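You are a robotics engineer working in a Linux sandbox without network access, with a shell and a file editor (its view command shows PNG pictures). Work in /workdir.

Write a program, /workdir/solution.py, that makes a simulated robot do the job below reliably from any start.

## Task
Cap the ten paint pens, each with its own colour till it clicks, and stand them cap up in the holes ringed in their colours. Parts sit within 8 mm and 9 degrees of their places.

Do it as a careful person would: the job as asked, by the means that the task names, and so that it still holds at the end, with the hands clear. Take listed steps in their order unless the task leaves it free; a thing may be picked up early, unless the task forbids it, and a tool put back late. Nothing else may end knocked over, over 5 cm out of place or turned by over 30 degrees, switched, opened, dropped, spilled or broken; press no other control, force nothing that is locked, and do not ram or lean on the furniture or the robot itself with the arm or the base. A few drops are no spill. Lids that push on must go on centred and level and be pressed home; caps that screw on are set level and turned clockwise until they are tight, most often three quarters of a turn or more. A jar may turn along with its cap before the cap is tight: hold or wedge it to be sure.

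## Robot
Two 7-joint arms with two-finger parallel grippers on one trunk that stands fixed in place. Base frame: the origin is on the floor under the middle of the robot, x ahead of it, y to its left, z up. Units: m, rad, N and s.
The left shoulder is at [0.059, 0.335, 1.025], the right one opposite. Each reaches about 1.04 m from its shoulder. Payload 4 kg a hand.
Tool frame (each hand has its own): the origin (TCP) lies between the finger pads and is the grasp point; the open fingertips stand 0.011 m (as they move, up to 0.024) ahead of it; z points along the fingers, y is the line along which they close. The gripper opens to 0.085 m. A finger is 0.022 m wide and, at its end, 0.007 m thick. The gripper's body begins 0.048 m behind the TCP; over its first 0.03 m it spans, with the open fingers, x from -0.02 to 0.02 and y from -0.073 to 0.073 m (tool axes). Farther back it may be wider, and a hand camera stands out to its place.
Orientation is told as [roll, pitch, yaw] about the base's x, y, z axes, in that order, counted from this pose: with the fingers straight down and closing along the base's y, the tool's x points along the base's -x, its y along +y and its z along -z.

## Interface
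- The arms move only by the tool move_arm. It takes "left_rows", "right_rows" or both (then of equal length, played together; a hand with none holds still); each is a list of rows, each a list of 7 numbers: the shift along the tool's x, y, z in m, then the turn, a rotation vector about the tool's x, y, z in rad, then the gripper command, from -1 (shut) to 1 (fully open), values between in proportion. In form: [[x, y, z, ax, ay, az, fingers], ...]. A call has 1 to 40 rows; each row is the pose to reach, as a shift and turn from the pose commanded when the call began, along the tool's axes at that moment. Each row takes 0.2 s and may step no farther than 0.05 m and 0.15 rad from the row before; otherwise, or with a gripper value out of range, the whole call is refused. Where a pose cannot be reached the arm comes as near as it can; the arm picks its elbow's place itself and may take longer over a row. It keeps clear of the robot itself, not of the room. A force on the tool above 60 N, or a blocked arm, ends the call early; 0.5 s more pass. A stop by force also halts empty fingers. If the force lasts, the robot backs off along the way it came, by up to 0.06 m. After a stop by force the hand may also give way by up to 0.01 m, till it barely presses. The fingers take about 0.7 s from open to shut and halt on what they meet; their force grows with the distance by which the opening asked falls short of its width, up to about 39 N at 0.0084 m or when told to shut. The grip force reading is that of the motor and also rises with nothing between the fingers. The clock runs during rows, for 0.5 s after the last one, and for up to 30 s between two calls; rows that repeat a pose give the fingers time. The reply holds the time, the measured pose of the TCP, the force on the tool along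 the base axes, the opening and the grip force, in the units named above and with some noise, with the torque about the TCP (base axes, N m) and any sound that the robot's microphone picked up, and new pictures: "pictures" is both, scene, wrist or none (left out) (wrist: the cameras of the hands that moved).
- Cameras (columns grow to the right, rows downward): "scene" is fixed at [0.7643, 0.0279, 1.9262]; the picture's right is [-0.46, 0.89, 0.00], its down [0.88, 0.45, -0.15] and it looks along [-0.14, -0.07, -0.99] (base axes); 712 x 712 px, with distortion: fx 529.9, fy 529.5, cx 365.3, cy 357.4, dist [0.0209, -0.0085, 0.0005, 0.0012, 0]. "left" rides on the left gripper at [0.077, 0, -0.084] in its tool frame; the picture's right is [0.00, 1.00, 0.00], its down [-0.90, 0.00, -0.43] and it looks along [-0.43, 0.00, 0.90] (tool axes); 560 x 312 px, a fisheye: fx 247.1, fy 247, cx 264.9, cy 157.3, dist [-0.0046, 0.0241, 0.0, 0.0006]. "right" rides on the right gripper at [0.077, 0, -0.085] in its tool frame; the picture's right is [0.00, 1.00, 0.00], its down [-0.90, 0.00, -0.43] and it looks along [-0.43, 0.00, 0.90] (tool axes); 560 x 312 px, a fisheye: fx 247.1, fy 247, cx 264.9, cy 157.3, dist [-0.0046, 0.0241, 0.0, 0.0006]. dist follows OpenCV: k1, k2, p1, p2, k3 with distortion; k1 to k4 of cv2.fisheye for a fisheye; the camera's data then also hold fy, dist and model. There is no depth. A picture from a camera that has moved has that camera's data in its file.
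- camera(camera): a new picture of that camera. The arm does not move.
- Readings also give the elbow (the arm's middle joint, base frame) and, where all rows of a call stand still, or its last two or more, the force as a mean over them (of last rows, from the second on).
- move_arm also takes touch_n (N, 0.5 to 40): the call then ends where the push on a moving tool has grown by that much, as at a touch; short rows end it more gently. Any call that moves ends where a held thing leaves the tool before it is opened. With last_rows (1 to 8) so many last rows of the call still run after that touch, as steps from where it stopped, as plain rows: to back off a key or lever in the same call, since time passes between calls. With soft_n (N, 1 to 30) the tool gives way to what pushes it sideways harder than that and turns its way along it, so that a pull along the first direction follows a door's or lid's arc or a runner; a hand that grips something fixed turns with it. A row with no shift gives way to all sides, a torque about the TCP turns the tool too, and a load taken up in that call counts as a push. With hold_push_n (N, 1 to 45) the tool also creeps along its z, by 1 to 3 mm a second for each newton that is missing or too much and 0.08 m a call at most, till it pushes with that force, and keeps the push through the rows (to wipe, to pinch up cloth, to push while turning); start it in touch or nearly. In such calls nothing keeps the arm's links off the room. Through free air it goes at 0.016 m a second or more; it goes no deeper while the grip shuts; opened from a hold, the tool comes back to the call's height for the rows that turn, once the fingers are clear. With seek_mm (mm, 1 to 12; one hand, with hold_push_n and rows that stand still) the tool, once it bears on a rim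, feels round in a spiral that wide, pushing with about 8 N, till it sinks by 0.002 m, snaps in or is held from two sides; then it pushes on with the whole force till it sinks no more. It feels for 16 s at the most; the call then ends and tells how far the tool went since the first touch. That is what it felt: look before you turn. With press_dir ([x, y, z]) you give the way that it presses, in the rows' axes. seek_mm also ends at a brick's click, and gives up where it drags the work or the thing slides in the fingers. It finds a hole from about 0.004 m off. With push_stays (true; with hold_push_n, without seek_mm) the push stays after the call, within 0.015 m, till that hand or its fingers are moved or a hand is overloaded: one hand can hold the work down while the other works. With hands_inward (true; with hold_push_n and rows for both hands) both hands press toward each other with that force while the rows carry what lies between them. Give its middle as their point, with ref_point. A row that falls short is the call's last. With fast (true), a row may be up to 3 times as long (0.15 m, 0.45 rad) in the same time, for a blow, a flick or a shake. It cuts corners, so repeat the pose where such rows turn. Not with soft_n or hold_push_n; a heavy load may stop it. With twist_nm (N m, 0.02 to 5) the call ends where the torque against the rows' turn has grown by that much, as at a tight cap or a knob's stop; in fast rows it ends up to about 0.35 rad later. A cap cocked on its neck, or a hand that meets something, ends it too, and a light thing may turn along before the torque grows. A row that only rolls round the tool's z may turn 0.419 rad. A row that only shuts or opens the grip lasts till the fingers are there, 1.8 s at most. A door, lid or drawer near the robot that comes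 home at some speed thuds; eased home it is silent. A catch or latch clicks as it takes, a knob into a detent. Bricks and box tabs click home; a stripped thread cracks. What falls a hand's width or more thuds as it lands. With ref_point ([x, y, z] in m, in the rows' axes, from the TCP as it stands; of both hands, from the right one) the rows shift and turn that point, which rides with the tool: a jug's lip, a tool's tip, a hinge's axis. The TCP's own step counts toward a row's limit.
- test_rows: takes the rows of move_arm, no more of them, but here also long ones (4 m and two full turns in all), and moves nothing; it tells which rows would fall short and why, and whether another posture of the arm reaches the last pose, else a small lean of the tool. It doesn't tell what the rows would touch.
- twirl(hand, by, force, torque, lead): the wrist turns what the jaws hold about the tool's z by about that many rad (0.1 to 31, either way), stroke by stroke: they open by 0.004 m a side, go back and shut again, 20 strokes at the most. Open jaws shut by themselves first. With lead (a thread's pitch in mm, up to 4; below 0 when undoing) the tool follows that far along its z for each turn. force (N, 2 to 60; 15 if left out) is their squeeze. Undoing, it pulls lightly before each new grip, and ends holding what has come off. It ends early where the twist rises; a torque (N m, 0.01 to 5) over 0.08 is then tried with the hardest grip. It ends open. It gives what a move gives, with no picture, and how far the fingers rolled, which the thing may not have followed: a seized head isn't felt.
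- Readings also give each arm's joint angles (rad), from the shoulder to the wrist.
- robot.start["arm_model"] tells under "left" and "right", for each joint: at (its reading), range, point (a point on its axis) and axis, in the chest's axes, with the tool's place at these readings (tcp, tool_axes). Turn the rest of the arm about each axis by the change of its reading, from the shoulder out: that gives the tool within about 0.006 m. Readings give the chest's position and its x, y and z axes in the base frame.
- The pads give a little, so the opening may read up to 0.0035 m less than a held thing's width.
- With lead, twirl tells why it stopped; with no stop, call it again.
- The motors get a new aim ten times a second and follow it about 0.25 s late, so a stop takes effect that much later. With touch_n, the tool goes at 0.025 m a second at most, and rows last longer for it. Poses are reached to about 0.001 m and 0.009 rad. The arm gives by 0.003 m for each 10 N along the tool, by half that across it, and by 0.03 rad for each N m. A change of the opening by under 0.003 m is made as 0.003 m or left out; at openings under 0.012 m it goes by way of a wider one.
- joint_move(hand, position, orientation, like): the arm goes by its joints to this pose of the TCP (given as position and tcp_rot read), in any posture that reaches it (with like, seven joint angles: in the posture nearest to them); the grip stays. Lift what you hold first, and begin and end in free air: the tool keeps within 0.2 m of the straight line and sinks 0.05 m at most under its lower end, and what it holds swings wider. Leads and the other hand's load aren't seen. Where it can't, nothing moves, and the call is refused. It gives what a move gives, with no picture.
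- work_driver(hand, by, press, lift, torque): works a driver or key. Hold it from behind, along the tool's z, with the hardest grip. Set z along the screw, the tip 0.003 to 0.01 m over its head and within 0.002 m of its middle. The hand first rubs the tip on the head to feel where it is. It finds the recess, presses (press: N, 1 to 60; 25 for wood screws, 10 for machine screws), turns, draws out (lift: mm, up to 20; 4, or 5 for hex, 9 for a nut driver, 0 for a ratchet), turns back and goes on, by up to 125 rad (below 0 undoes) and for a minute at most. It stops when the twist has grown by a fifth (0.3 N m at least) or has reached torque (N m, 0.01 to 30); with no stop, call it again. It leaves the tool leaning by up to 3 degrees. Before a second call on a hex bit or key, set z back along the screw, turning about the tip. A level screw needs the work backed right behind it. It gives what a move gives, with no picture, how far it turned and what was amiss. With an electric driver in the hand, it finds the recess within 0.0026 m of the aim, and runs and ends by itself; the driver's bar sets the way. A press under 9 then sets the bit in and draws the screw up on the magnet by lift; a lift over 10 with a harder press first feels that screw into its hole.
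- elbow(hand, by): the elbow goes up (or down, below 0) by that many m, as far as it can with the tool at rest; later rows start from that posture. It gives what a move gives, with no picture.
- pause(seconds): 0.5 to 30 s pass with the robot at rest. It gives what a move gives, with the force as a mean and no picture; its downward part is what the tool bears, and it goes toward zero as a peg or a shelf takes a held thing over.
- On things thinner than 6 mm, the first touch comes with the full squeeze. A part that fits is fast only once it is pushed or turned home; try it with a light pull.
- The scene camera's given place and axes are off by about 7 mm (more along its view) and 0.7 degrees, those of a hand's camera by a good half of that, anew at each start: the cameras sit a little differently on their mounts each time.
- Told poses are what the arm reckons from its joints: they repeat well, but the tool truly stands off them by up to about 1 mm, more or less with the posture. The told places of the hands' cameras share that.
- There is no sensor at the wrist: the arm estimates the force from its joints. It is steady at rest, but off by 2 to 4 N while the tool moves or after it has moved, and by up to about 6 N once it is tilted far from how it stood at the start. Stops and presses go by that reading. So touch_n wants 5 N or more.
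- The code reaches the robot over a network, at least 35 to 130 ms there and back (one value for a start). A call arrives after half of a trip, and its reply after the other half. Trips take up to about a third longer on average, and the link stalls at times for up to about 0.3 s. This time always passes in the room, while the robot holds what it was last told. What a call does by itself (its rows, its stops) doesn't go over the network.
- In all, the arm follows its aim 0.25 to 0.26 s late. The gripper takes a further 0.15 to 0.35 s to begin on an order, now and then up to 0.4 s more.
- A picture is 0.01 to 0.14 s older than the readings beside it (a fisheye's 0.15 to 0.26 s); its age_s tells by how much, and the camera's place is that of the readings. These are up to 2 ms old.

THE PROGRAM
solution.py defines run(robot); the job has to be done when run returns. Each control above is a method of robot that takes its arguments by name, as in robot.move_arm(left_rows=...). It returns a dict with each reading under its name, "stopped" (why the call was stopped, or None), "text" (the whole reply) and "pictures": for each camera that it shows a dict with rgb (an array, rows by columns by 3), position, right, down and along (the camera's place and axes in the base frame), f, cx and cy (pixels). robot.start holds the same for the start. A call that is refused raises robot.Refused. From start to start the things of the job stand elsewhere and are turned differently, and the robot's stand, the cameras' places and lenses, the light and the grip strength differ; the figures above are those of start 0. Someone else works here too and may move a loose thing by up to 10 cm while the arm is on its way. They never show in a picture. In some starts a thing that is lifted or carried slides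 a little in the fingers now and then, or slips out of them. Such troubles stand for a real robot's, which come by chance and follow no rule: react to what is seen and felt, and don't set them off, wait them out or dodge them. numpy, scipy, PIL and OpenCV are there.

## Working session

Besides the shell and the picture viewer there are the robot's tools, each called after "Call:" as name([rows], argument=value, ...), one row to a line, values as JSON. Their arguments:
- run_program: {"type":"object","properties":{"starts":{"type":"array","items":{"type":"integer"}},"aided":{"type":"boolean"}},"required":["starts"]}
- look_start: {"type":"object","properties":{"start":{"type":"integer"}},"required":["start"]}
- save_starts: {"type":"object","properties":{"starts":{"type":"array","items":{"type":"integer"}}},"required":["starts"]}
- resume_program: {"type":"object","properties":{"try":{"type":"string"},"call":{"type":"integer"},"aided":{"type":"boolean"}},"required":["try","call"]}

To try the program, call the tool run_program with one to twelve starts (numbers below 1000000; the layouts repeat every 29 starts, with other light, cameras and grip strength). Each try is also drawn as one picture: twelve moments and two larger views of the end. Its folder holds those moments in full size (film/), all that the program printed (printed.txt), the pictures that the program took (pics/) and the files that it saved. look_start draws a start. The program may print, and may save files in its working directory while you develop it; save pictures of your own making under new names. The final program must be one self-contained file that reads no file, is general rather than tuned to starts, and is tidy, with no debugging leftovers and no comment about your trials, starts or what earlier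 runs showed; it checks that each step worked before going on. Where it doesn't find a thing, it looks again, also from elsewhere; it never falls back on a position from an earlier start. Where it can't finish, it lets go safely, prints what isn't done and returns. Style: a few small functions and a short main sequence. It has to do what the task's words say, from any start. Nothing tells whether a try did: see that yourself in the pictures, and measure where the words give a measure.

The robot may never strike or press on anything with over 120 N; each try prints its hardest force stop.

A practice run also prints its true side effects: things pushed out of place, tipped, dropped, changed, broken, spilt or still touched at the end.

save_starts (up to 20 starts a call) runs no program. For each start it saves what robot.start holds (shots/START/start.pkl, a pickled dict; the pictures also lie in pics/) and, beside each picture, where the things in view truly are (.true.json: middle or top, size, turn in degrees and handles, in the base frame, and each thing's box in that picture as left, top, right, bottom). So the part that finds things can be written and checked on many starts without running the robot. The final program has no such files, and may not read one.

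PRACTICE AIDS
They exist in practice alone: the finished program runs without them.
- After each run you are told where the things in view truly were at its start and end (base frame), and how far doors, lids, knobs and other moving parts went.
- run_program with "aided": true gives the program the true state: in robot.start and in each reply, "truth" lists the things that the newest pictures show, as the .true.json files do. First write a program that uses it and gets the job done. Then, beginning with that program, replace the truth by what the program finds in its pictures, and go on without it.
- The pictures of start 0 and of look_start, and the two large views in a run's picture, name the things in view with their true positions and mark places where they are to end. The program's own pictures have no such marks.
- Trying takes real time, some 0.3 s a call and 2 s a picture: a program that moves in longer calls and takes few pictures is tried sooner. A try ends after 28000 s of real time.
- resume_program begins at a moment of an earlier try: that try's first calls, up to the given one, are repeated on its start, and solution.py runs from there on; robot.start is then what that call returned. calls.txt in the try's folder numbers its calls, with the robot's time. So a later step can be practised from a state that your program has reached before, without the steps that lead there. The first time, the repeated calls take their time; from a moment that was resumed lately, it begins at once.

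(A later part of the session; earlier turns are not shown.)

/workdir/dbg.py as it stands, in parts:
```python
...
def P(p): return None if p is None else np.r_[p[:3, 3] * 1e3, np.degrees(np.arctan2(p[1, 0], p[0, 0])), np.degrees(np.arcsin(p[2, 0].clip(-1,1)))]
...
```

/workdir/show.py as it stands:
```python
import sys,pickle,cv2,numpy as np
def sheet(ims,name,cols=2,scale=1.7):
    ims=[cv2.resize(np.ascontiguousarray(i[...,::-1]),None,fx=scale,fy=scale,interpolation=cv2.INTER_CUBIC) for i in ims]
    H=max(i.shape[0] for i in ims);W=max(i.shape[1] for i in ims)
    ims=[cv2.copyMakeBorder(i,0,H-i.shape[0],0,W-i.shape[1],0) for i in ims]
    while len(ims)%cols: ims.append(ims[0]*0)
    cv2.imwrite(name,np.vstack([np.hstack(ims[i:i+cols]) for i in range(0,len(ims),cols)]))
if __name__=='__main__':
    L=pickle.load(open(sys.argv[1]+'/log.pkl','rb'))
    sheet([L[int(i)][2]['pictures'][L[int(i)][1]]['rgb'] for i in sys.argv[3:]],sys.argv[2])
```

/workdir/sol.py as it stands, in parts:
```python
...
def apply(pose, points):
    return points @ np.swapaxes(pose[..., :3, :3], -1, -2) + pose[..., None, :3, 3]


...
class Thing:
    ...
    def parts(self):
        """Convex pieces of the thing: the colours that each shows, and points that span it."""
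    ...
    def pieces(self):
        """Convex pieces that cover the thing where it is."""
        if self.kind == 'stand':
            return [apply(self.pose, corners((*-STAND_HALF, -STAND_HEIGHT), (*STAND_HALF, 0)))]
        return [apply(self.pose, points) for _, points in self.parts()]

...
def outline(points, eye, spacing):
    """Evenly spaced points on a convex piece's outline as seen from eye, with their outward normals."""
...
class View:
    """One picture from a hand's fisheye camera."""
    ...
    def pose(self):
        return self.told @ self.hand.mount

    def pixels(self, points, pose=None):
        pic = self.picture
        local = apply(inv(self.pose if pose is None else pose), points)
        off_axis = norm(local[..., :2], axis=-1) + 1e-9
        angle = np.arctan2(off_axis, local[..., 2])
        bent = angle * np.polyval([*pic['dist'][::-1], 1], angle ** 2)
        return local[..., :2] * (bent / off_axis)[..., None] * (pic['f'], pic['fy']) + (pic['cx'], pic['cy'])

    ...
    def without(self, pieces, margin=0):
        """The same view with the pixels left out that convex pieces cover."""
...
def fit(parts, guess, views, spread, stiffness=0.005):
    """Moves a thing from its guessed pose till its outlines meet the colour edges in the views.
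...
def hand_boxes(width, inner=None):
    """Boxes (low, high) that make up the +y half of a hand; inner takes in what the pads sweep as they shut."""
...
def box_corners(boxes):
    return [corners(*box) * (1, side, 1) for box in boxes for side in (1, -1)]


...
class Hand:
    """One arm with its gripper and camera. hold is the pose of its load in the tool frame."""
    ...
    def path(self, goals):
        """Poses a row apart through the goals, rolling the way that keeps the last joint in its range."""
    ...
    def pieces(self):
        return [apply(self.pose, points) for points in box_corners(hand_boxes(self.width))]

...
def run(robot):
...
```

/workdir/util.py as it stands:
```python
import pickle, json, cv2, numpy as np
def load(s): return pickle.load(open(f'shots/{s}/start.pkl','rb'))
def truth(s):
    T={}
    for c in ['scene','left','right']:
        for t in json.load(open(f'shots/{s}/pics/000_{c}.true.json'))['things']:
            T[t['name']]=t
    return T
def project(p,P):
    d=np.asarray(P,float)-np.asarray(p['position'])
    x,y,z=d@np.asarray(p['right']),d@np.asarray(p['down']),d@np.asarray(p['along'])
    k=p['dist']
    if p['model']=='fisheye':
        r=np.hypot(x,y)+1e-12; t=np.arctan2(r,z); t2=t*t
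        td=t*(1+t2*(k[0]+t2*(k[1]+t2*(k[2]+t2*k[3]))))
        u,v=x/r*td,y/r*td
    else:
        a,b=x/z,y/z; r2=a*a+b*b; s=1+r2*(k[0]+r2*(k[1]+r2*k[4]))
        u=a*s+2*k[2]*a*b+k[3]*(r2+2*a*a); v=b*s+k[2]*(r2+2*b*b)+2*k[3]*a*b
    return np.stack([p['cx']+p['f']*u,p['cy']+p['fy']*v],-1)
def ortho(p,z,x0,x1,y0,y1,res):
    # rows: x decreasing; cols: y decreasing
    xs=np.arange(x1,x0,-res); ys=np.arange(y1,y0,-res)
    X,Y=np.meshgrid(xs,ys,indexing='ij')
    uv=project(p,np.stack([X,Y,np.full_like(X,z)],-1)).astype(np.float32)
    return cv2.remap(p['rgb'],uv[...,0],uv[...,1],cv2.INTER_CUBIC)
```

```bash
cd /workdir && cat > rv.py <<'E'
"""replay helpers for pics.pkl"""
import sys,pickle,cv2,numpy as np,types,glob
sys.path.insert(0,'/workdir')
import sol as S
from show import sheet
np.set_printoptions(suppress=True,precision=1,linewidth=200)
def load(run):
    d=glob.glob(f'/workdir/runs/{run}*')[0] if not run.startswith('/') else run
    return pickle.load(open(d+'/pics.pkl','rb'))
def rgb(r): return cv2.imdecode(r['pic']['rgb'],1)
def hands(r,mounts=None):
    hs=[]
    for i,(n,h) in enumerate(zip(('left','right'),r['hands'])):
        o=S.Hand.__new__(S.Hand); o.__dict__.update(h); o.name=n; o.side=1-2*i; o.shoulder=np.array([.059,.335*o.side,1.025]); o.last_joint=0
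        if mounts is not None: o.mount=mounts[i]
        if o.load: o.load=S.Thing(*o.load,o.pose@o.hold)
        hs.append(o)
    return hs
def view(r,mounts=None,mask=True):
    hs=hands(r,mounts); v=S.View(dict(r['pic'],rgb=rgb(r)),hs[r['cam']=='right'])
    return v.without([p for h in hs for p in h.pieces()]) if mask else v
def things(r): return [S.Thing(*t) for t in r['things']]
def draw(v,ths,scale=2,crop=None,gamma=.7,col=(255,255,0),pieces=()):
    im=(255*(v.picture['rgb']/255.)**gamma).astype(np.uint8); im=cv2.resize(im,None,fx=scale,fy=scale,interpolation=cv2.INTER_CUBIC)
    for q in [S.apply(t.pose,p) for t in ths if t.pose is not None for _,p in t.parts()]+list(pieces):
        if S.apply(np.linalg.inv(v.pose),q)[:,2].min()>.005:
            e=v.pixels(S.outline(q,v.pose[:3,3],.002)[0])
            for u in (e+.5)*scale-.5:
                if 0<=u[0]<im.shape[1] and 0<=u[1]<im.shape[0]: im[int(round(u[1])),int(round(u[0]))]=col
    if crop is not None:
        c,w,h=crop; c=v.pixels(np.array([c]))[0] if len(c)==3 else c
        im=cv2.getRectSubPix(im,(w*scale,h*scale),(float(c[0]*scale),float(c[1]*scale)))
    return im
if __name__=='__main__':
    L=load(sys.argv[1]); ims=[]
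    for i in sys.argv[2:]:
        r=L[int(i)-1]; ims.append(draw(view(r,mask=False),things(r)))
    sheet(ims,'v/a.png',2,.85)
E
python3 - <<'E'
import sys; sys.path.insert(0,'/workdir')
import util
T=util.truth(13); print(T['red pen cap'],T['red paint pen'],T['pen stand'])
E
python3 rv.py 009_start0 11 12 13 14 15
```

```text
{'name': 'red pen cap', 'centre': [0.507, -0.261, 0.774], 'size': [0.017, 0.016, 0.04], 'yaw': -7.0, 'tilt': 90, 'foot_top_z': [0.766, 0.782], 'box': [143, 131, 169, 145]} {'name': 'red paint pen', 'centre': [0.573, 0.355, 0.781], 'size': [0.015, 0.015, 0.128], 'yaw': -90.0, 'tilt': 90, 'foot_top_z': [0.773, 0.788], 'box': [466, 144, 489, 199]} {'name': 'pen stand', 'centre': [0.627, 0.112, 0.781], 'size': [0.256, 0.094, 0.042], 'yaw': -79.0, 'tilt': 0, 'foot_top_z': [0.76, 0.802], 'box': [302, 163, 443, 244]}Traceback (most recent call last):
  File "/workdir/rv.py", line 37, in <module>
    r=L[int(i)-1]; ims.append(draw(view(r,mask=False),things(r)))
                              ~~~~^^^^^^^^^^^^^^^^^^^^^^^^^^^^^^
  File "/workdir/rv.py", line 29, in draw
    if 0<=u[0]<im.shape[1] and 0<=u[1]<im.shape[0]: im[int(round(u[1])),int(round(u[0]))]=col
                                                    ~~^^^^^^^^^^^^^^^^^^^^^^^^^^^^^^^^^^^
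IndexError: index 1120 is out of bounds for axis 1 with size 1120
```

View /workdir/v/a.png

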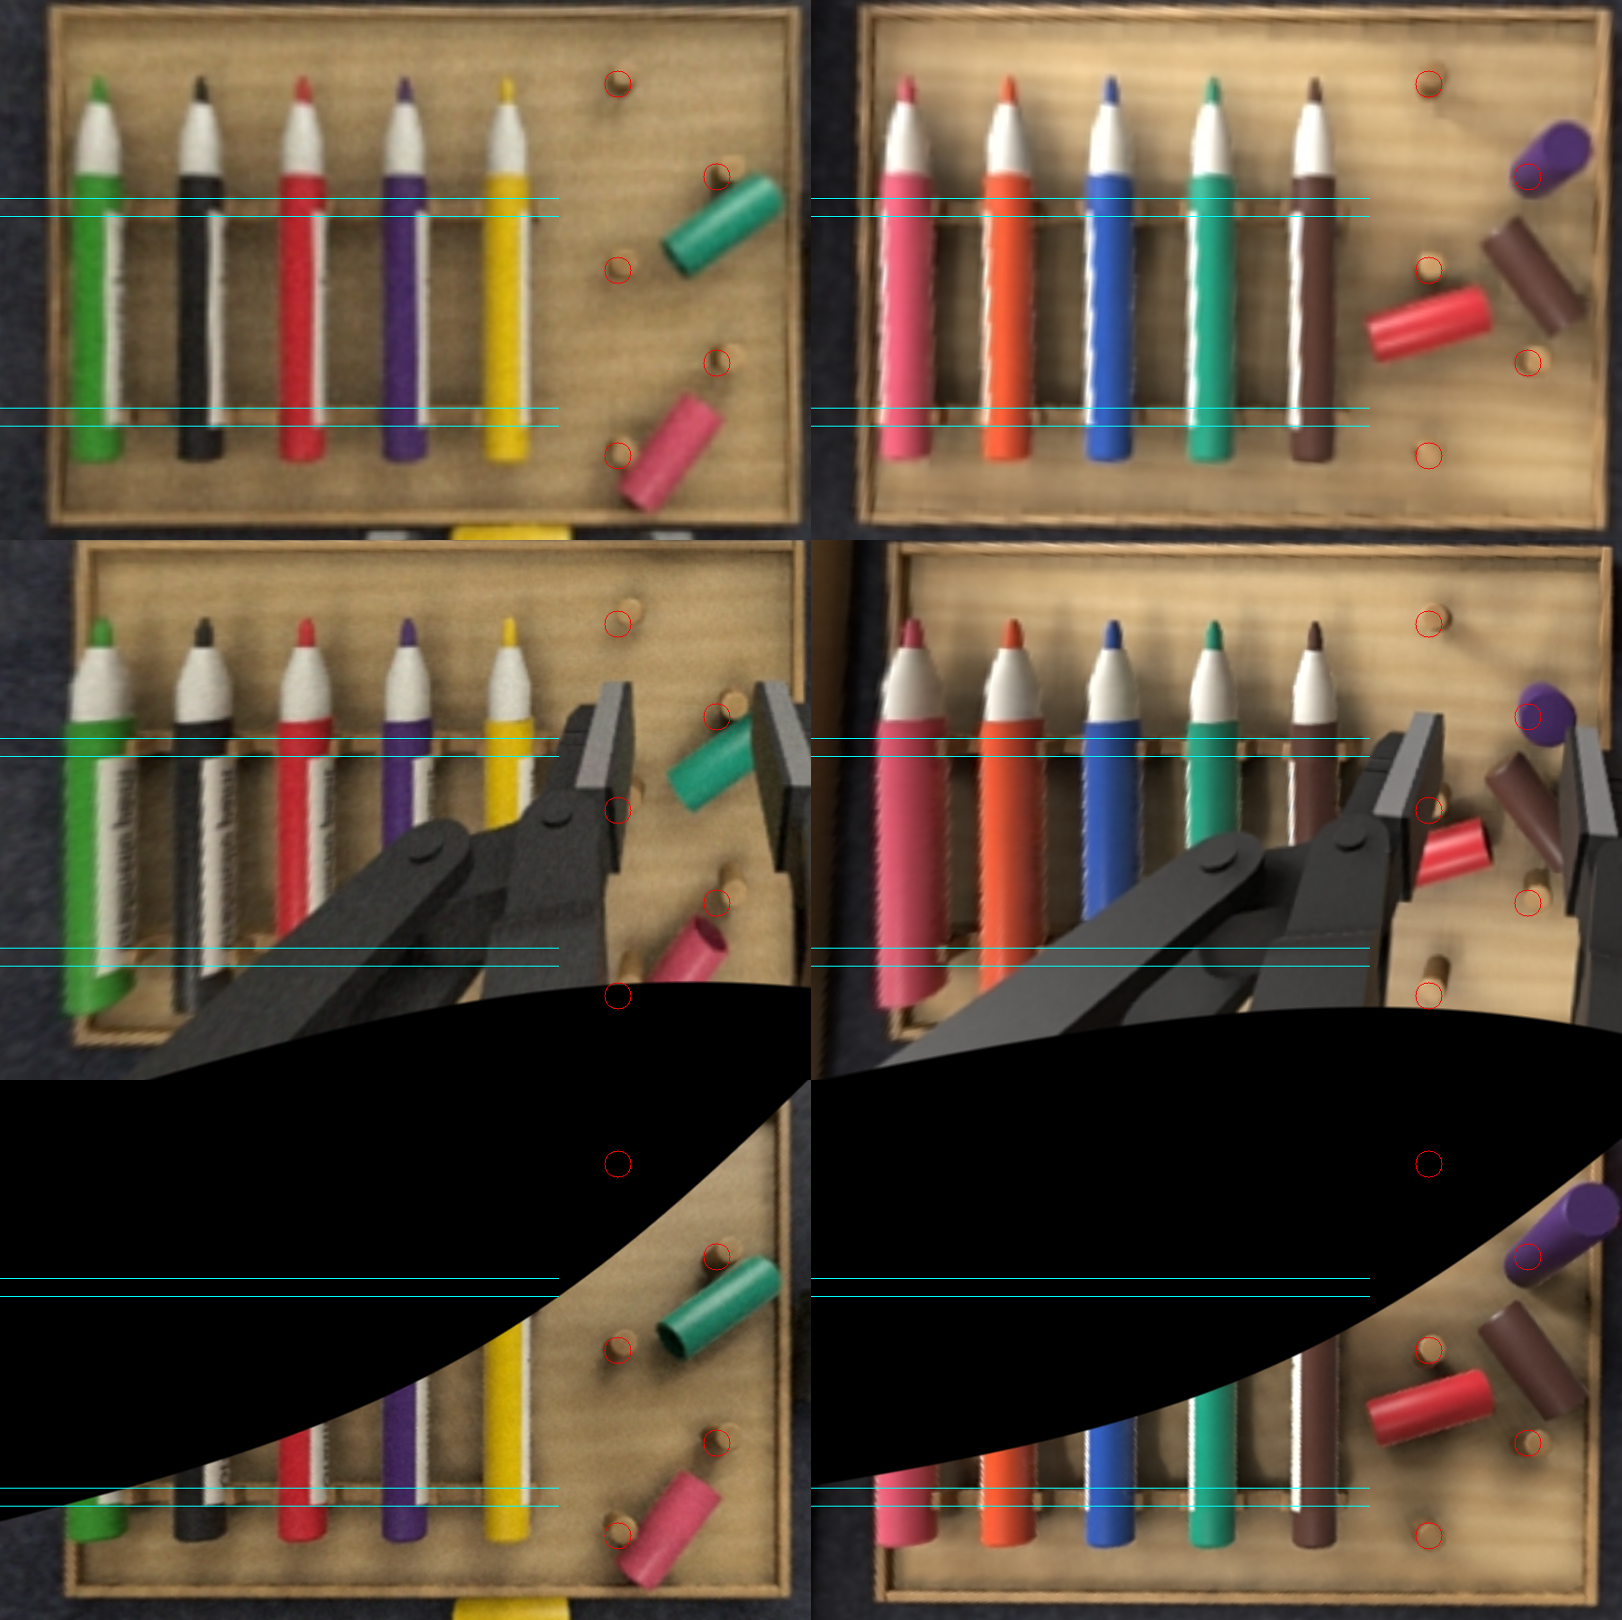

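```bash
cd /workdir && sed -i 's/if 0<=u\[0\]<im.shape\[1\] and 0<=u\[1\]<im.shape\[0\]/if 0<=u[0]<im.shape[1]-1 and 0<=u[1]<im.shape[0]-1/' rv.py && cat > t30.py <<'E'
from rv import *
ims=[]
for run,idx in (('009_start0',(12,13,14,15)),('009_start25',(13,14,15)),('009_start13',(13,14,15))):
    L=load(run)
    for i in idx:
        r=L[i-1]; v=view(r,mask=False); hs=hands(r)
        cap=[h.load for h in hs if h.load and h.load.kind=='cap']
        c=cap[0].pose[:3,3] if cap else np.array([.662,.448,.768])
        ims.append(draw(v,things(r),3,(c,160,130)))
sheet(ims,'v/a.png',4,1)
E
python3 t30.py
```

```text
(no output)
```

View /workdir/v/a.png

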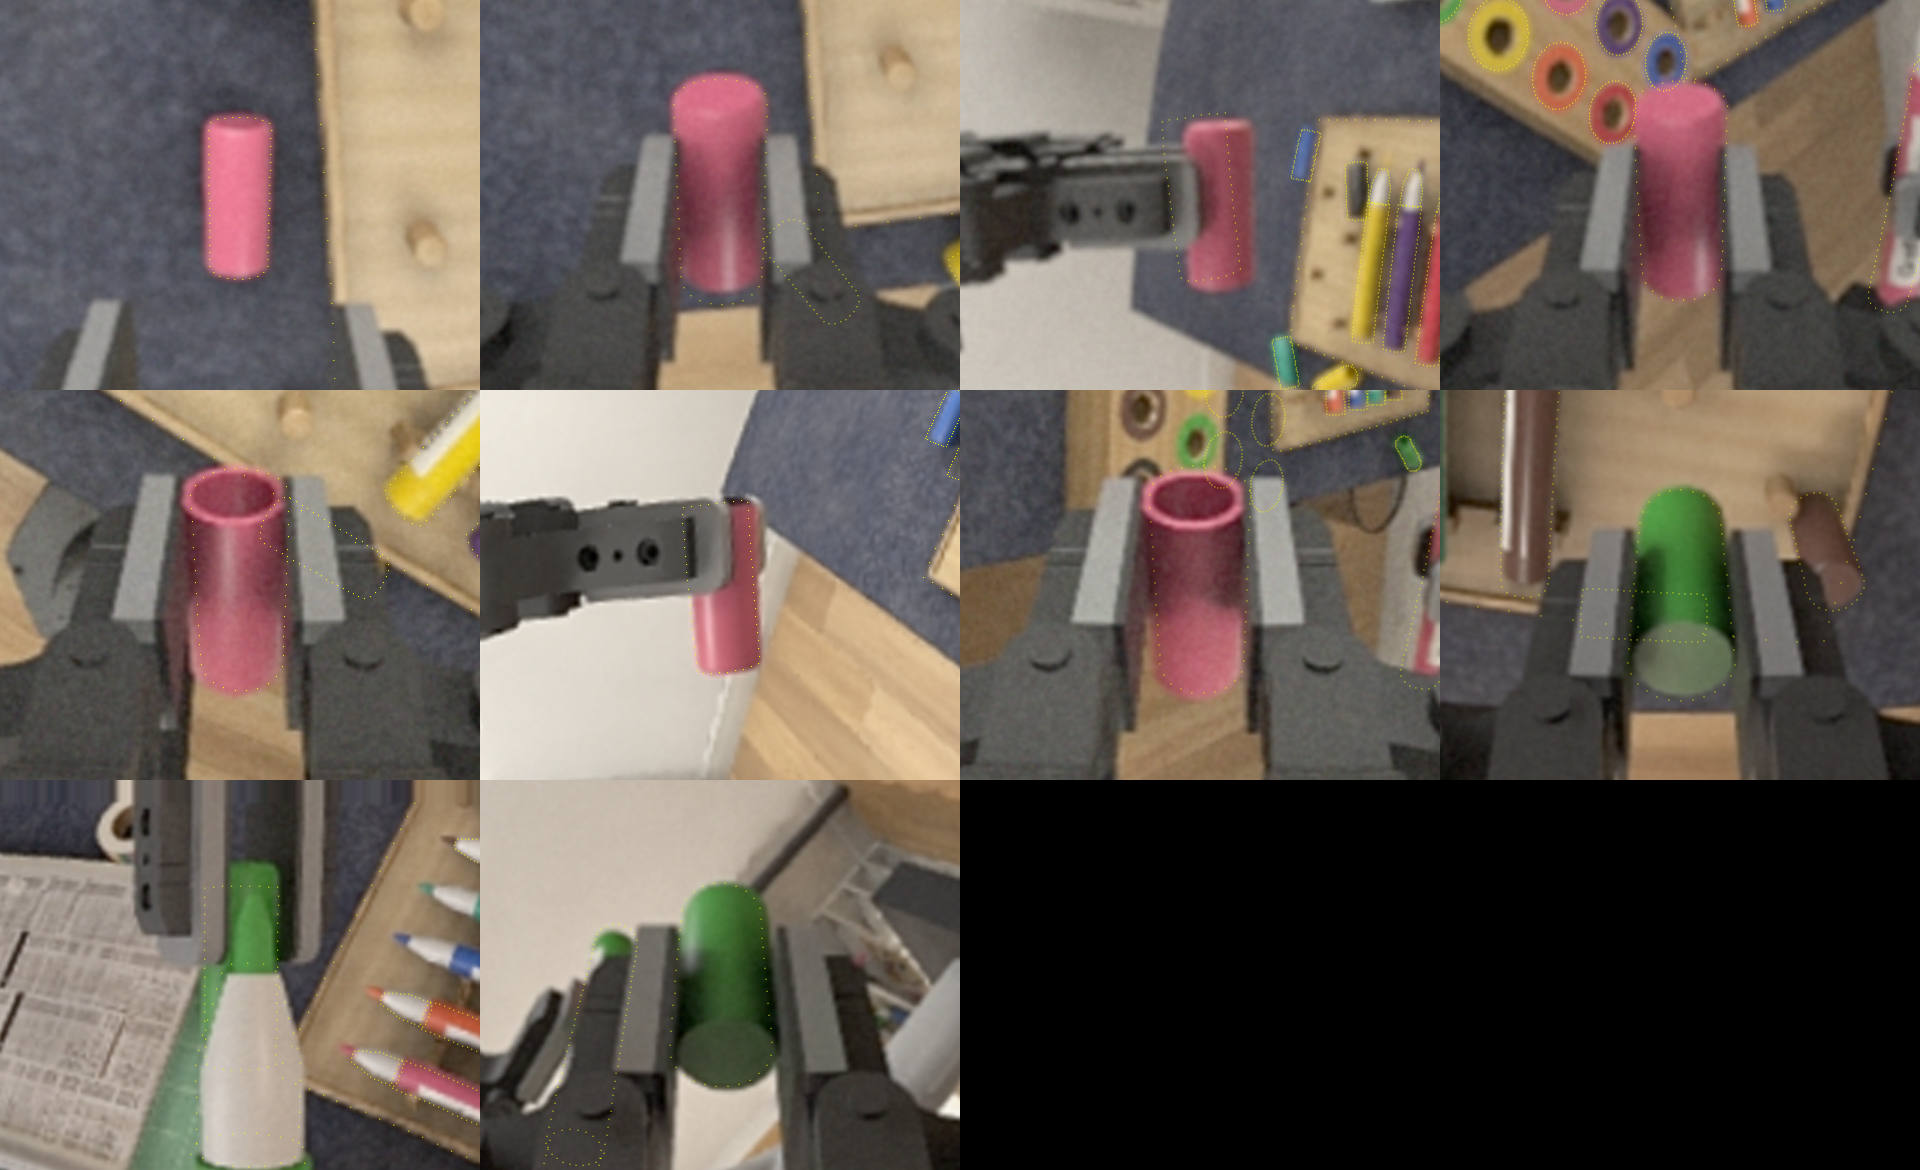

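```bash
cd /workdir && ls runs; grep -n "0\.0[0-9]*" exp2.py | head -30; for d in runs/00[5-7]*; do echo $d; grep -i "0.0148\|0.0168\|14.8\|16.8\|0.016" $d/printed.txt | cut -c1-200 | head -4; done
```

```text
003_start27
004_start0
005_start0
006_start0
007_start0
008_start11
008_start13
008_start15
008_start19
008_start20
008_start24
008_start25
008_start26
008_start27
008_start4
009_start0
009_start13
009_start25
runs/005_start0
grip left 0.016 0.0156 0.0 19.1
runs/006_start0
grip left 0 0.0148 38.8 16.4
grip right 0 0.0148 38.9 24.7
runs/007_start0
    {'name': 'red pen cap', 'centre': [0.685, 0.0, 1.021], 'size': [0.017, 0.016, 0.04], 'yaw': 162.0, 'tilt': 65, 'foot_top_z': [1.004, 1.038]}
    {'name': 'red pen cap', 'centre': [0.636, 0.0, 0.996], 'size': [0.017, 0.016, 0.04], 'yaw': 160.0, 'tilt': 64, 'foot_top_z': [0.979, 1.013]}
{'stopped': None, 'text': 'right hand would fall short: row 2 (row 2: joint 6, 7 at its end (1 is at the shoulder); short by 0.199 m and 0.332 rad; no clear posture reaches the last pose from here; it
```

```bash
cd /workdir && cat > t31.py <<'E'
from rv import *
from numpy.linalg import inv
ims=[]
for run,idx in (('009_start0',(13,14)),('009_start25',(13,14))):
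    L=load(run)
    for i in idx:
        r=L[i-1]; v=view(r,mask=False); hs=hands(r)
        h=[h for h in hs if h.load and h.load.kind=='cap'][0]
        pieces=[S.apply(h.pose,p) for p in S.box_corners(S.hand_boxes(h.width)[:2])]
        ims.append(draw(v,[],8,(h.load.pose[:3,3],100,90),pieces=pieces,col=(0,255,255)))
sheet(ims,'v/a.png',2,1)
E
python3 t31.py
```

```text
(no output)
```

View /workdir/v/a.png

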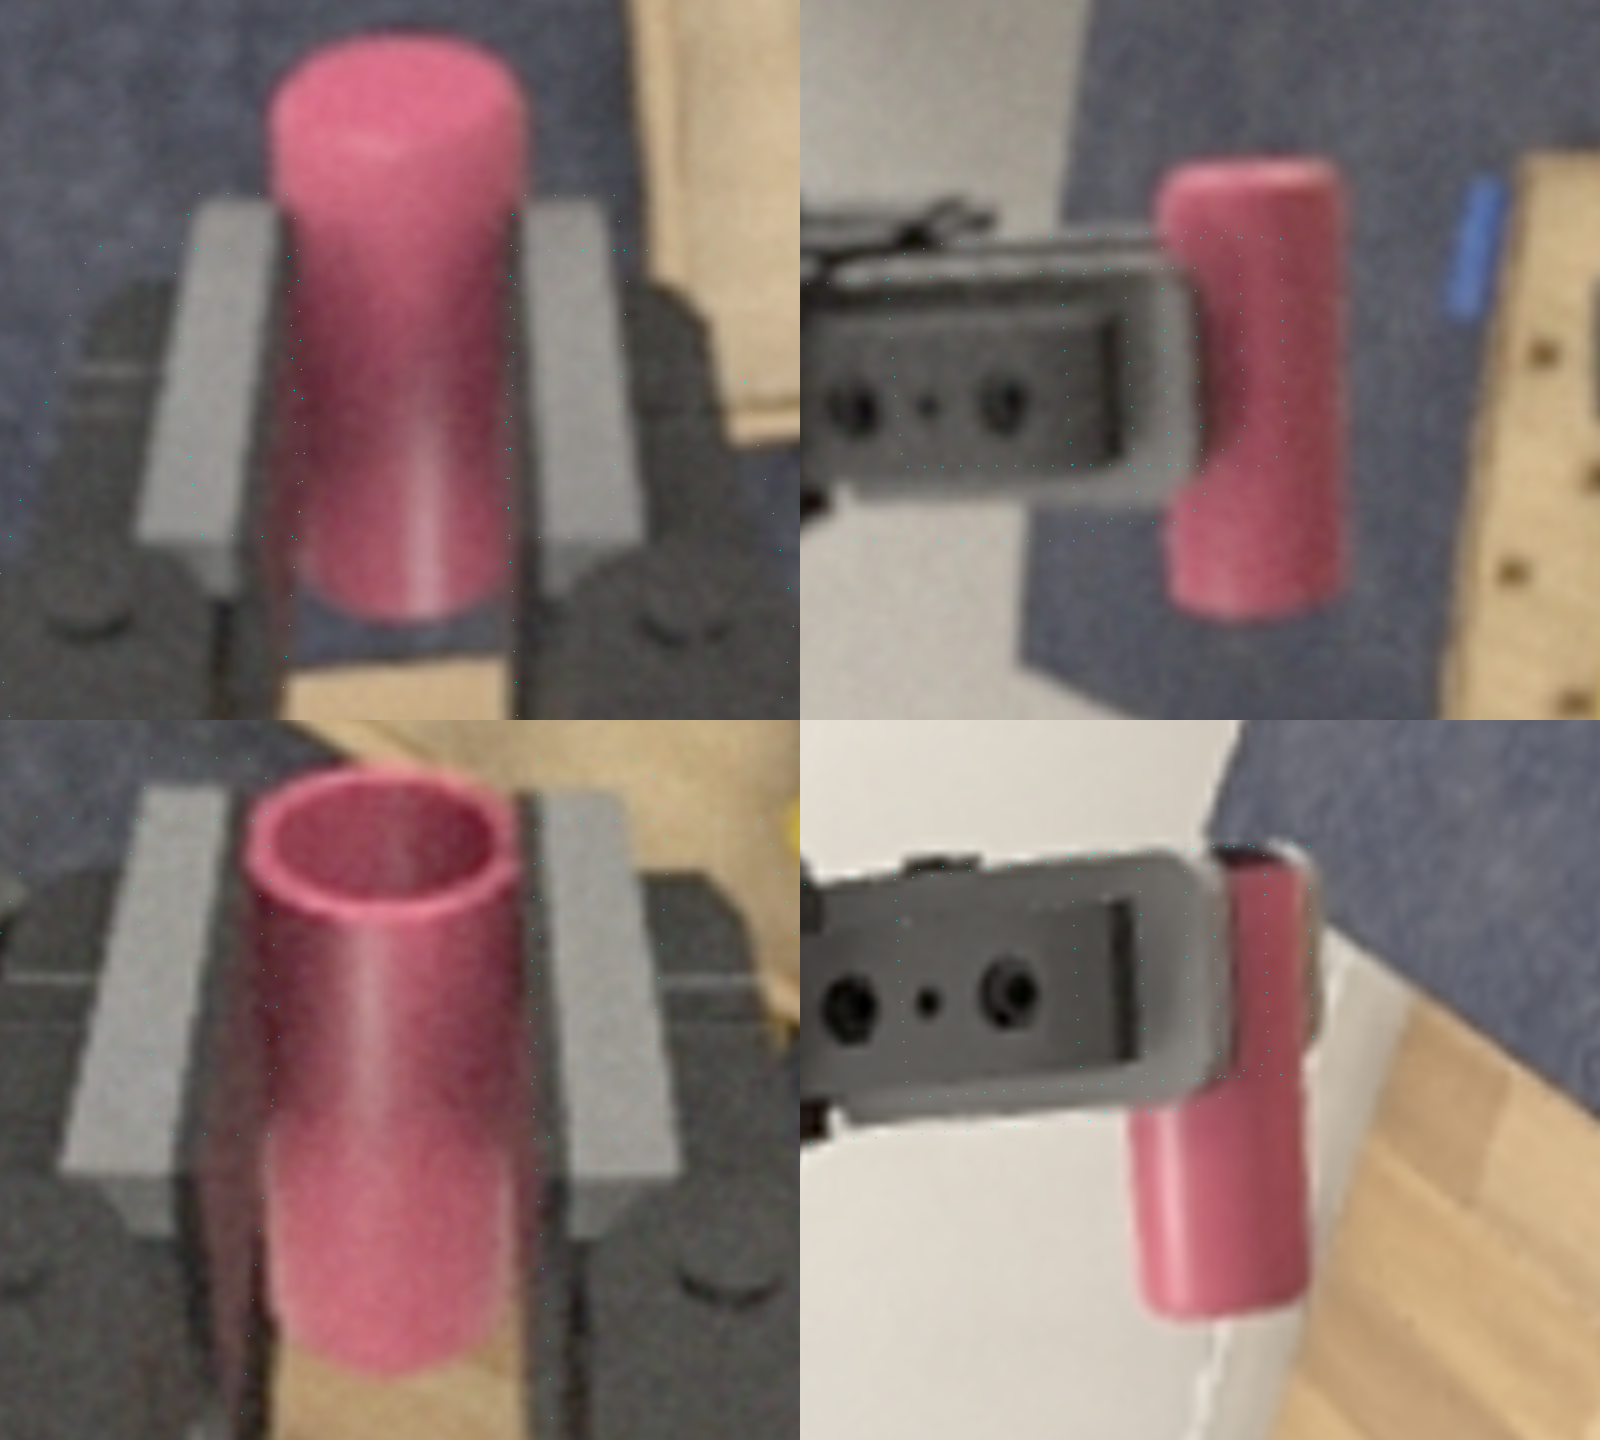

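```bash
cd /workdir && cut -c1-220 runs/006_start0/printed.txt | head -50; cut -c1-200 runs/007_start0/printed.txt | head -40
```

```text
grip left 0.028 0.0276 0.1 1.8
grip right 0.03 0.03 0.0 3.5
jm left real 11.5 sim 8.5 dq 2.66 [ 0.11  0.86 -0.02  1.17  0.01  1.11 -0.13] 0.0 [0.117, 0.859, -0.005, 1.168, 0.0, 1.115, -0.122] None [0.2 0.  0.2] 0.005
time: 12.0
left_position: [0.6562, 0.255, 0.8522]
left_tcp_rot: [0.005, 0.0, -3.142]
left_contact_force: [0.7, 0.2, 0.3]
left_torque: [-0.09, 0.12, 0.0]
left_grip_width: 0.0276
left_grasp_force: 0.0
left_joint angles: [0.117, 0.859, -0.005, 1.168, 0.0, 1.115, -0.122]
left_elbow: [0.3769, 0.2982, 1.3]
right_position: [0.517, -0.1682, 1.0342]
right_tcp_rot: [0.0, 0.0, -0.004]
right_contact_force: [-0.6, 0.3, 0.1]
right_torque: [-0.09, -0.19, -0.02]
right_grip_width: 0.03
right_grasp_force: 0.1
right_joint angles: [-0.096, 0.538, -0.747, 1.318, 0.358, 1.421, 2.506]
right_elbow: [0.27, -0.3569, 1.3881]
chest position: [0.0002, -0.0, 1.0248]
chest axes: [[1.0, 0.0, 0.0], [0.0, 1.0, 0.0], [0.0, 0.0, 1.0]]
pic 0 hover left 4.1
go 2 real 4.5 t 15.0 None [('left', [0.5, -0.5, 3.1], 0.0029, [0.124, 0.932, -0.002, 1.213, 0.003, 0.997, -0.127], [-1.0, 0.1, 6.0])]
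    {'left_contact_force': [-1.0, 0.1, 6.0], 'left_torque': [-0.2, -0.03, 0.1], 'left_grasp_force': 0.0, 'right_contact_force': [-0.6, 0.2, -0.1], 'right_torque': [-0.09, -0.2, -0.02], 'right_grasp_force': 0.2, "left joi
grip left 0 0.0148 38.8 16.4
pic 1 gripped left 1.8
go 4 real 3.2 t 17.8 None [('left', [-1.3, -0.4, -0.0], 0.0037, [0.126, 0.775, 0.0, 1.031, 0.003, 1.337, -0.126], [0.4, 0.8, -1.4])]
jm right real 5.5 sim 2.3 dq 0.56 [-0.31  0.8  -0.18  1.34  0.15  1.02  2.53] 0.0 [-0.328, 0.805, -0.211, 1.333, 0.175, 1.023, 2.517] None [-0.5 -0.2 -0.7] 0.0039
pic 2 hover right 2.5
go 2 real 6.5 t 23.3 stopped in row 2 (right hand): the force on the tool changed by as much as was asked; the commanded pose now lies on the row's line, as far along as the tool got [('right', [0.3, 0.1, 7.5], 0.0032, [
    {'left_contact_force': [-0.5, 0.0, -0.5], 'left_torque': [-0.06, -0.07, 0.05], 'left_grasp_force': 38.7, 'right_contact_force': [-0.4, -0.3, 1.6], 'right_torque': [0.0, 0.0, 0.14], 'right_grasp_force': 0.0, "right jo
grip right 0 0.0148 38.9 24.7
pic 3 gripped right 1.8
go 4 real 4.1 t 26.2 None [('right', [0.0, -0.3, -0.9], 0.0054, [-0.339, 0.689, -0.253, 1.148, 0.168, 1.326, 2.522], [0.6, 1.7, -0.3])]
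pic 4 lifted right 1.9
[[ 0.96 -0.21  0.21  0.58]
 [-0.   -0.71 -0.71  0.01]
 [ 0.29  0.67 -0.68  0.98]
 [ 0.    0.    0.    1.  ]] [[-0.95 -0.21  0.21  0.65]
 [ 0.    0.71  0.71 -0.02]
 [-0.3   0.67 -0.68  1.01]
 [ 0.    0.    0.    1.  ]]
jm left real 10.7 sim 3.9 dq 1.05 [ 0.14  0.56 -0.13  1.68 -1.04  0.75  0.64] 0.0 [0.127, 0.559, -0.143, 1.67, -1.028, 0.744, 0.623] None [ 0.  -0.4  0.1] 0.0036
pic 5 alone left 3.6
Traceback (most recent call last):
dict_keys(['stopped', 'text', 'time', 'left_position', 'left_tcp_rot', 'left_contact_force', 'left_torque', 'left_grip_width', 'left_grasp_force', 'left_joint angles', 'left_elbow', 'right_position', 
mv left 1 tw 0.10 real 2.8 sim 0.8 None [-0.136 -0.519 -0.372] 0.004 ik [ 0.14  0.52 -0.13  1.79 -1.25  0.64  0.93] q [0.01, 0.541, -0.316, 1.784, -1.148, 0.564, 0.874] F [4.0, 1.0, -1.2] [-0.9, 1.2, 
mv right 38 tw 5.38 real 22.4 sim 8.2 None [-1.608  0.404 -1.685] 0.004 ik [ 0.18  0.64  0.02  1.35 -1.01  0.88 -2.56] q [0.387, 0.648, 0.382, 1.365, -1.229, 1.033, -2.468] F [4.2, 2.1, 0.5] [1.1, 0.5
pic 0 meet left 5.8
    {'name': 'red paint pen', 'centre': [0.6, 0.003, 0.983], 'size': [0.015, 0.015, 0.128], 'yaw': -113.0, 'tilt': 65, 'foot_top_z': [0.946, 1.02]}
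    {'name': 'red pen cap', 'centre': [0.685, 0.0, 1.021], 'size': [0.017, 0.016, 0.04], 'yaw': 162.0, 'tilt': 65, 'foot_top_z': [1.004, 1.038]}
pic 1 meet right 1.8
pic 2  scene 1.8
[0.6  0.   0.98] [0.684 0.    1.019]
mv right 1 tw -0.00 real 4.8 sim 2.1 None [ 0.088  1.422 -0.015] 0.004 ik [ 0.16  0.6  -0.03  1.46 -1.03  0.82 -2.5 ] q [0.401, 0.611, 0.365, 1.471, -1.25, 0.99, -2.405] F [4.1, 2.1, -2.7] [2.3, 1.8, 
pic 3 in left 1.8
pic 4 in right 1.5
mv right 1 tw -0.00 real 2.4 sim 1.0 None [-1.674 -0.436 -0.42 ] 0.006 ik [ 0.16  0.59 -0.04  1.48 -1.04  0.81 -2.49] q [0.4, 0.606, 0.361, 1.491, -1.26, 0.981, -2.388] F [1.9, 0.4, -2.8] [3.5, 2.3, 7
mv right 1 tw -0.00 real 2.0 sim 0.8 None [ 1.352  0.538 -0.263] 0.007 ik [ 0.15  0.59 -0.05  1.49 -1.04  0.8  -2.48] q [0.41, 0.599, 0.363, 1.503, -1.25, 0.97, -2.388] F [3.5, -0.1, -3.5] [2.0, 3.3, 
mv right 1 tw 0.00 real 2.0 sim 0.8 None [-0.388  0.312 -0.036] 0.002 ik [ 0.15  0.59 -0.05  1.5  -1.04  0.8  -2.48] q [0.407, 0.599, 0.36, 1.508, -1.258, 0.97, -2.379] F [3.2, 0.2, -4.6] [1.0, 3.5, 8
mv right 1 tw 0.00 real 2.1 sim 0.8 None [-0.926  0.006  0.41 ] 0.004 ik [ 0.15  0.59 -0.05  1.5  -1.04  0.79 -2.47] q [0.407, 0.595, 0.358, 1.515, -1.262, 0.965, -2.372] F [2.4, 0.9, -5.2] [2.6, 2.9,
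mv right 1 tw 0.00 real 3.0 sim 0.8 None [ 1.314 -0.304  0.58 ] 0.006 ik [ 0.15  0.58 -0.06  1.51 -1.04  0.79 -2.47] q [0.408, 0.593, 0.358, 1.524, -1.26, 0.967, -2.377] F [4.0, -0.4, -5.7] [2.4, 1.4,
mv right 1 tw -0.00 real 1.7 sim 0.8 None [ 0.136 -0.443 -0.413] 0.006 ik [ 0.15  0.58 -0.06  1.52 -1.05  0.78 -2.47] q [0.408, 0.59, 0.358, 1.529, -1.26, 0.963, -2.374] F [3.2, -0.1, -3.7] [3.4, 3.0,
mv right 1 tw -0.01 real 2.2 sim 0.7 None [-1.109 -0.655 -0.342] 0.006 ik [ 0.14  0.58 -0.07  1.53 -1.05  0.78 -2.46] q [0.401, 0.59, 0.351, 1.538, -1.274, 0.963, -2.347] F [1.5, -0.8, -3.3] [3.8, 2.5
mv right 1 tw 0.00 real 2.3 sim 0.8 None [-1.629 -0.698 -0.582] 0.008 ik [ 0.14  0.58 -0.07  1.54 -1.05  0.77 -2.46] q [0.41, 0.583, 0.354, 1.546, -1.267, 0.949, -2.354] F [0.3, 1.6, -3.2] [5.8, 3.1, 
mv right 1 tw 0.00 real 2.6 sim 0.9 None [-1.695 -0.805 -1.183] 0.003 ik [ 0.14  0.57 -0.08  1.54 -1.05  0.77 -2.45] q [0.407, 0.581, 0.351, 1.553, -1.274, 0.953, -2.347] F [-2.2, 1.1, -4.5] [7.7, 2.2
mv right 1 tw -0.00 real 2.3 sim 0.8 None [-1.508 -1.083 -1.187] 0.01 ik [ 0.14  0.57 -0.08  1.55 -1.06  0.76 -2.45] q [0.41, 0.576, 0.349, 1.569, -1.283, 0.937, -2.337] F [-4.2, 2.1, -5.4] [11.2, 1.0
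mv right 1 tw -0.00 real 2.3 sim 0.8 None [-2.355 -0.903 -0.519] 0.002 ik [ 0.13  0.57 -0.09  1.56 -1.06  0.76 -2.44] q [0.405, 0.579, 0.347, 1.564, -1.276, 0.949, -2.339] F [-6.6, 3.2, -5.7] [13.1, -
mv right 1 tw -0.00 real 2.8 sim 0.8 None [-1.66  -0.85  -0.995] 0.005 ik [ 0.13  0.57 -0.09  1.57 -1.06  0.75 -2.44] q [0.408, 0.572, 0.346, 1.58, -1.283, 0.939, -2.33] F [-8.5, 4.2, -5.7] [15.1, -1.
mv right 1 tw -0.00 real 2.2 sim 0.8 None [-1.642 -1.085 -1.468] 0.009 ik [ 0.13  0.57 -0.1   1.57 -1.06  0.75 -2.43] q [0.412, 0.567, 0.347, 1.59, -1.285, 0.929, -2.325] F [-11.4, 4.3, -7.4] [17.9, -
mv right 1 tw 0.00 real 2.1 sim 0.8 None [-2.126 -0.926 -1.061] 0.01 ik [ 0.13  0.56 -0.1   1.58 -1.06  0.74 -2.43] q [0.412, 0.565, 0.344, 1.597, -1.29, 0.925, -2.313] F [-13.9, 5.6, -7.9] [20.7, -2.
pic 5 home left 1.6
pic 6 home right 1.5
    {'name': 'red paint pen', 'centre': [0.59, 0.001, 0.975], 'size': [0.015, 0.015, 0.128], 'yaw': -111.0, 'tilt': 67, 'foot_top_z': [0.941, 1.01]}
    {'name': 'red pen cap', 'centre': [0.636, 0.0, 0.996], 'size': [0.017, 0.016, 0.04], 'yaw': 160.0, 'tilt': 64, 'foot_top_z': [0.979, 1.013]}
{'stopped': None, 'text': 'right hand would fall short: row 2 (row 2: joint 6, 7 at its end (1 is at the shoulder); short by 0.199 m and 0.332 rad; no clear posture reaches the last pose from here; it
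```

```bash
cd /workdir && cat > t32.py <<'E'
import util,numpy as np,cv2
from show import sheet
ims=[]
for s in (0,4,11,13,19,25):
    p=util.load(s)['pictures']['scene']; im=util.ortho(p,.76,.25,1.25,-.8,.8,.0025)
    im=(255*(im/255.)**.75).astype(np.uint8)
    for x in (.45,.85): cv2.line(im,(0,int((1.25-x)/.0025)),(640,int((1.25-x)/.0025)),(0,255,255),1)
    ims.append(im)
sheet(ims,'v/a.png',2,1.2)
E
python3 t32.py
```

```text
(no output)
```

View /workdir/v/a.png

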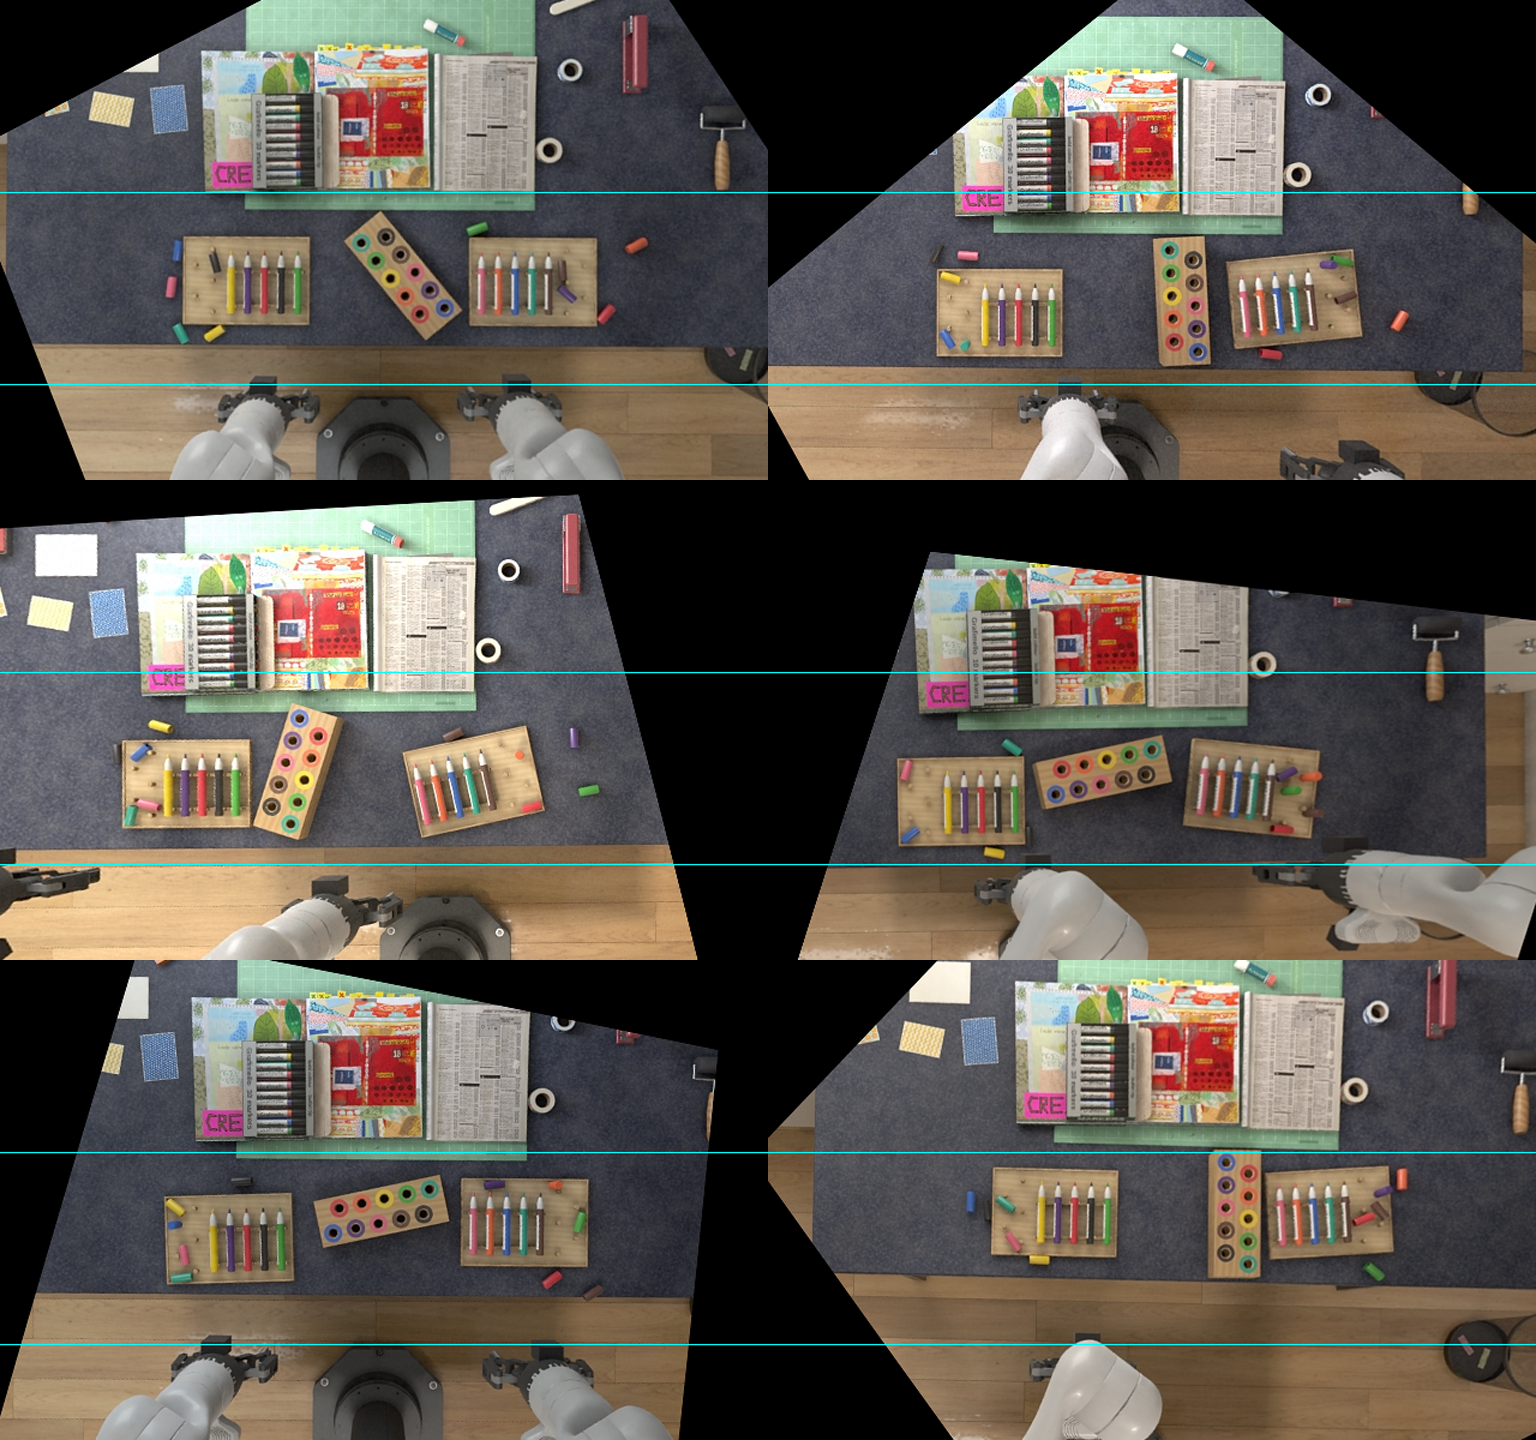

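```bash
cd /workdir && python3 - <<'E'
import util,collections
C=collections.Counter();P=collections.Counter()
for s in range(29):
    for n,t in util.truth(s).items():
        if 'cap' in n: C[(t['centre'][2],t['tilt'])]+=1
        if 'paint' in n: P[(t['centre'][2],t['tilt'])]+=1
print(sorted(C.items()));print(P)
E
cat > t33.py <<'E'
from rv import *
from numpy.linalg import inv
for R in (.008,.0085,.009):
  S.CAP_R=R; out=[]
  for run,i,col in (('009_start0',12,'pink'),('009_start25',12,'pink')):
    L=load(run); r=L[i-1]; t=[t for t in things(r) if t.kind=='cap' and t.colour==col][0]
    p,m=S.fit(t.parts(),t.pose,[view(r)],(.002,.002,.004,0,.03,.05),.0005); out+=[p[2,3]*1e3]
  for run in ('009_start0','009_start25','009_start13'):
    L=load(run)
    for idx in ((13,),(14,15)):
      r=L[idx[0]-1]; h=[h for h in hands(r) if h.load and h.load.kind=='cap'][0]
      p,m=S.fit(h.load.parts(),h.load.pose,[view(L[i-1]) for i in idx],(.003,.0005,.003,0,.05,.005),.001); q=inv(h.pose)@p
      out+=[np.r_[q[:3,3]*1e3,np.degrees(np.arctan2(-q[2,0],q[0,0])),m*100]]
  print(R,*out)
E
python3 t33.py
```

```text
[((0.768, 90), 80), ((0.774, 90), 45), ((0.775, 92), 1), ((0.786, 0), 19)]
Counter({(0.781, 90): 290})
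0.008 778.9404486673507 771.1083215909895 [   2.    -0.2   19.4 -172.5   99.2] [-1.5 -0.3 25.6 -0.1 95.6] [-8.9 -1.8 16.   6.7 97.7] [-11.2  -0.8  18.8   2.   87.2] [-4.4 -0.1 29.9 91.9 61.8] [-0.6  0.6 20.6 98.1 42.9]
0.0085 773.5722291211773 765.4744497789866 [  -1.3   -0.3   24.6 -178.    98.1] [-1.6 -0.1 25.8  0.5 94.1] [-11.1  -1.4  18.7   5.9  98.7] [-11.1  -0.9  18.3   4.4  84.6] [-2.8 -0.  28.3 87.2 51.7] [ 0.3  0.6 21.6 89.8 39. ]
0.009 769.956517248461 762.0255444968121 [  -3.4   -0.4   27.9 -179.8   97.2] [-1.5 -0.6 25.6  1.7 90.6] [-11.6  -1.7  19.4   7.2  98.8] [-11.   -1.   17.8   7.6  80.8] [-2.6 -0.1 27.9 84.9 52. ] [ 1.4  0.7 22.3 83.3 39.4]
```

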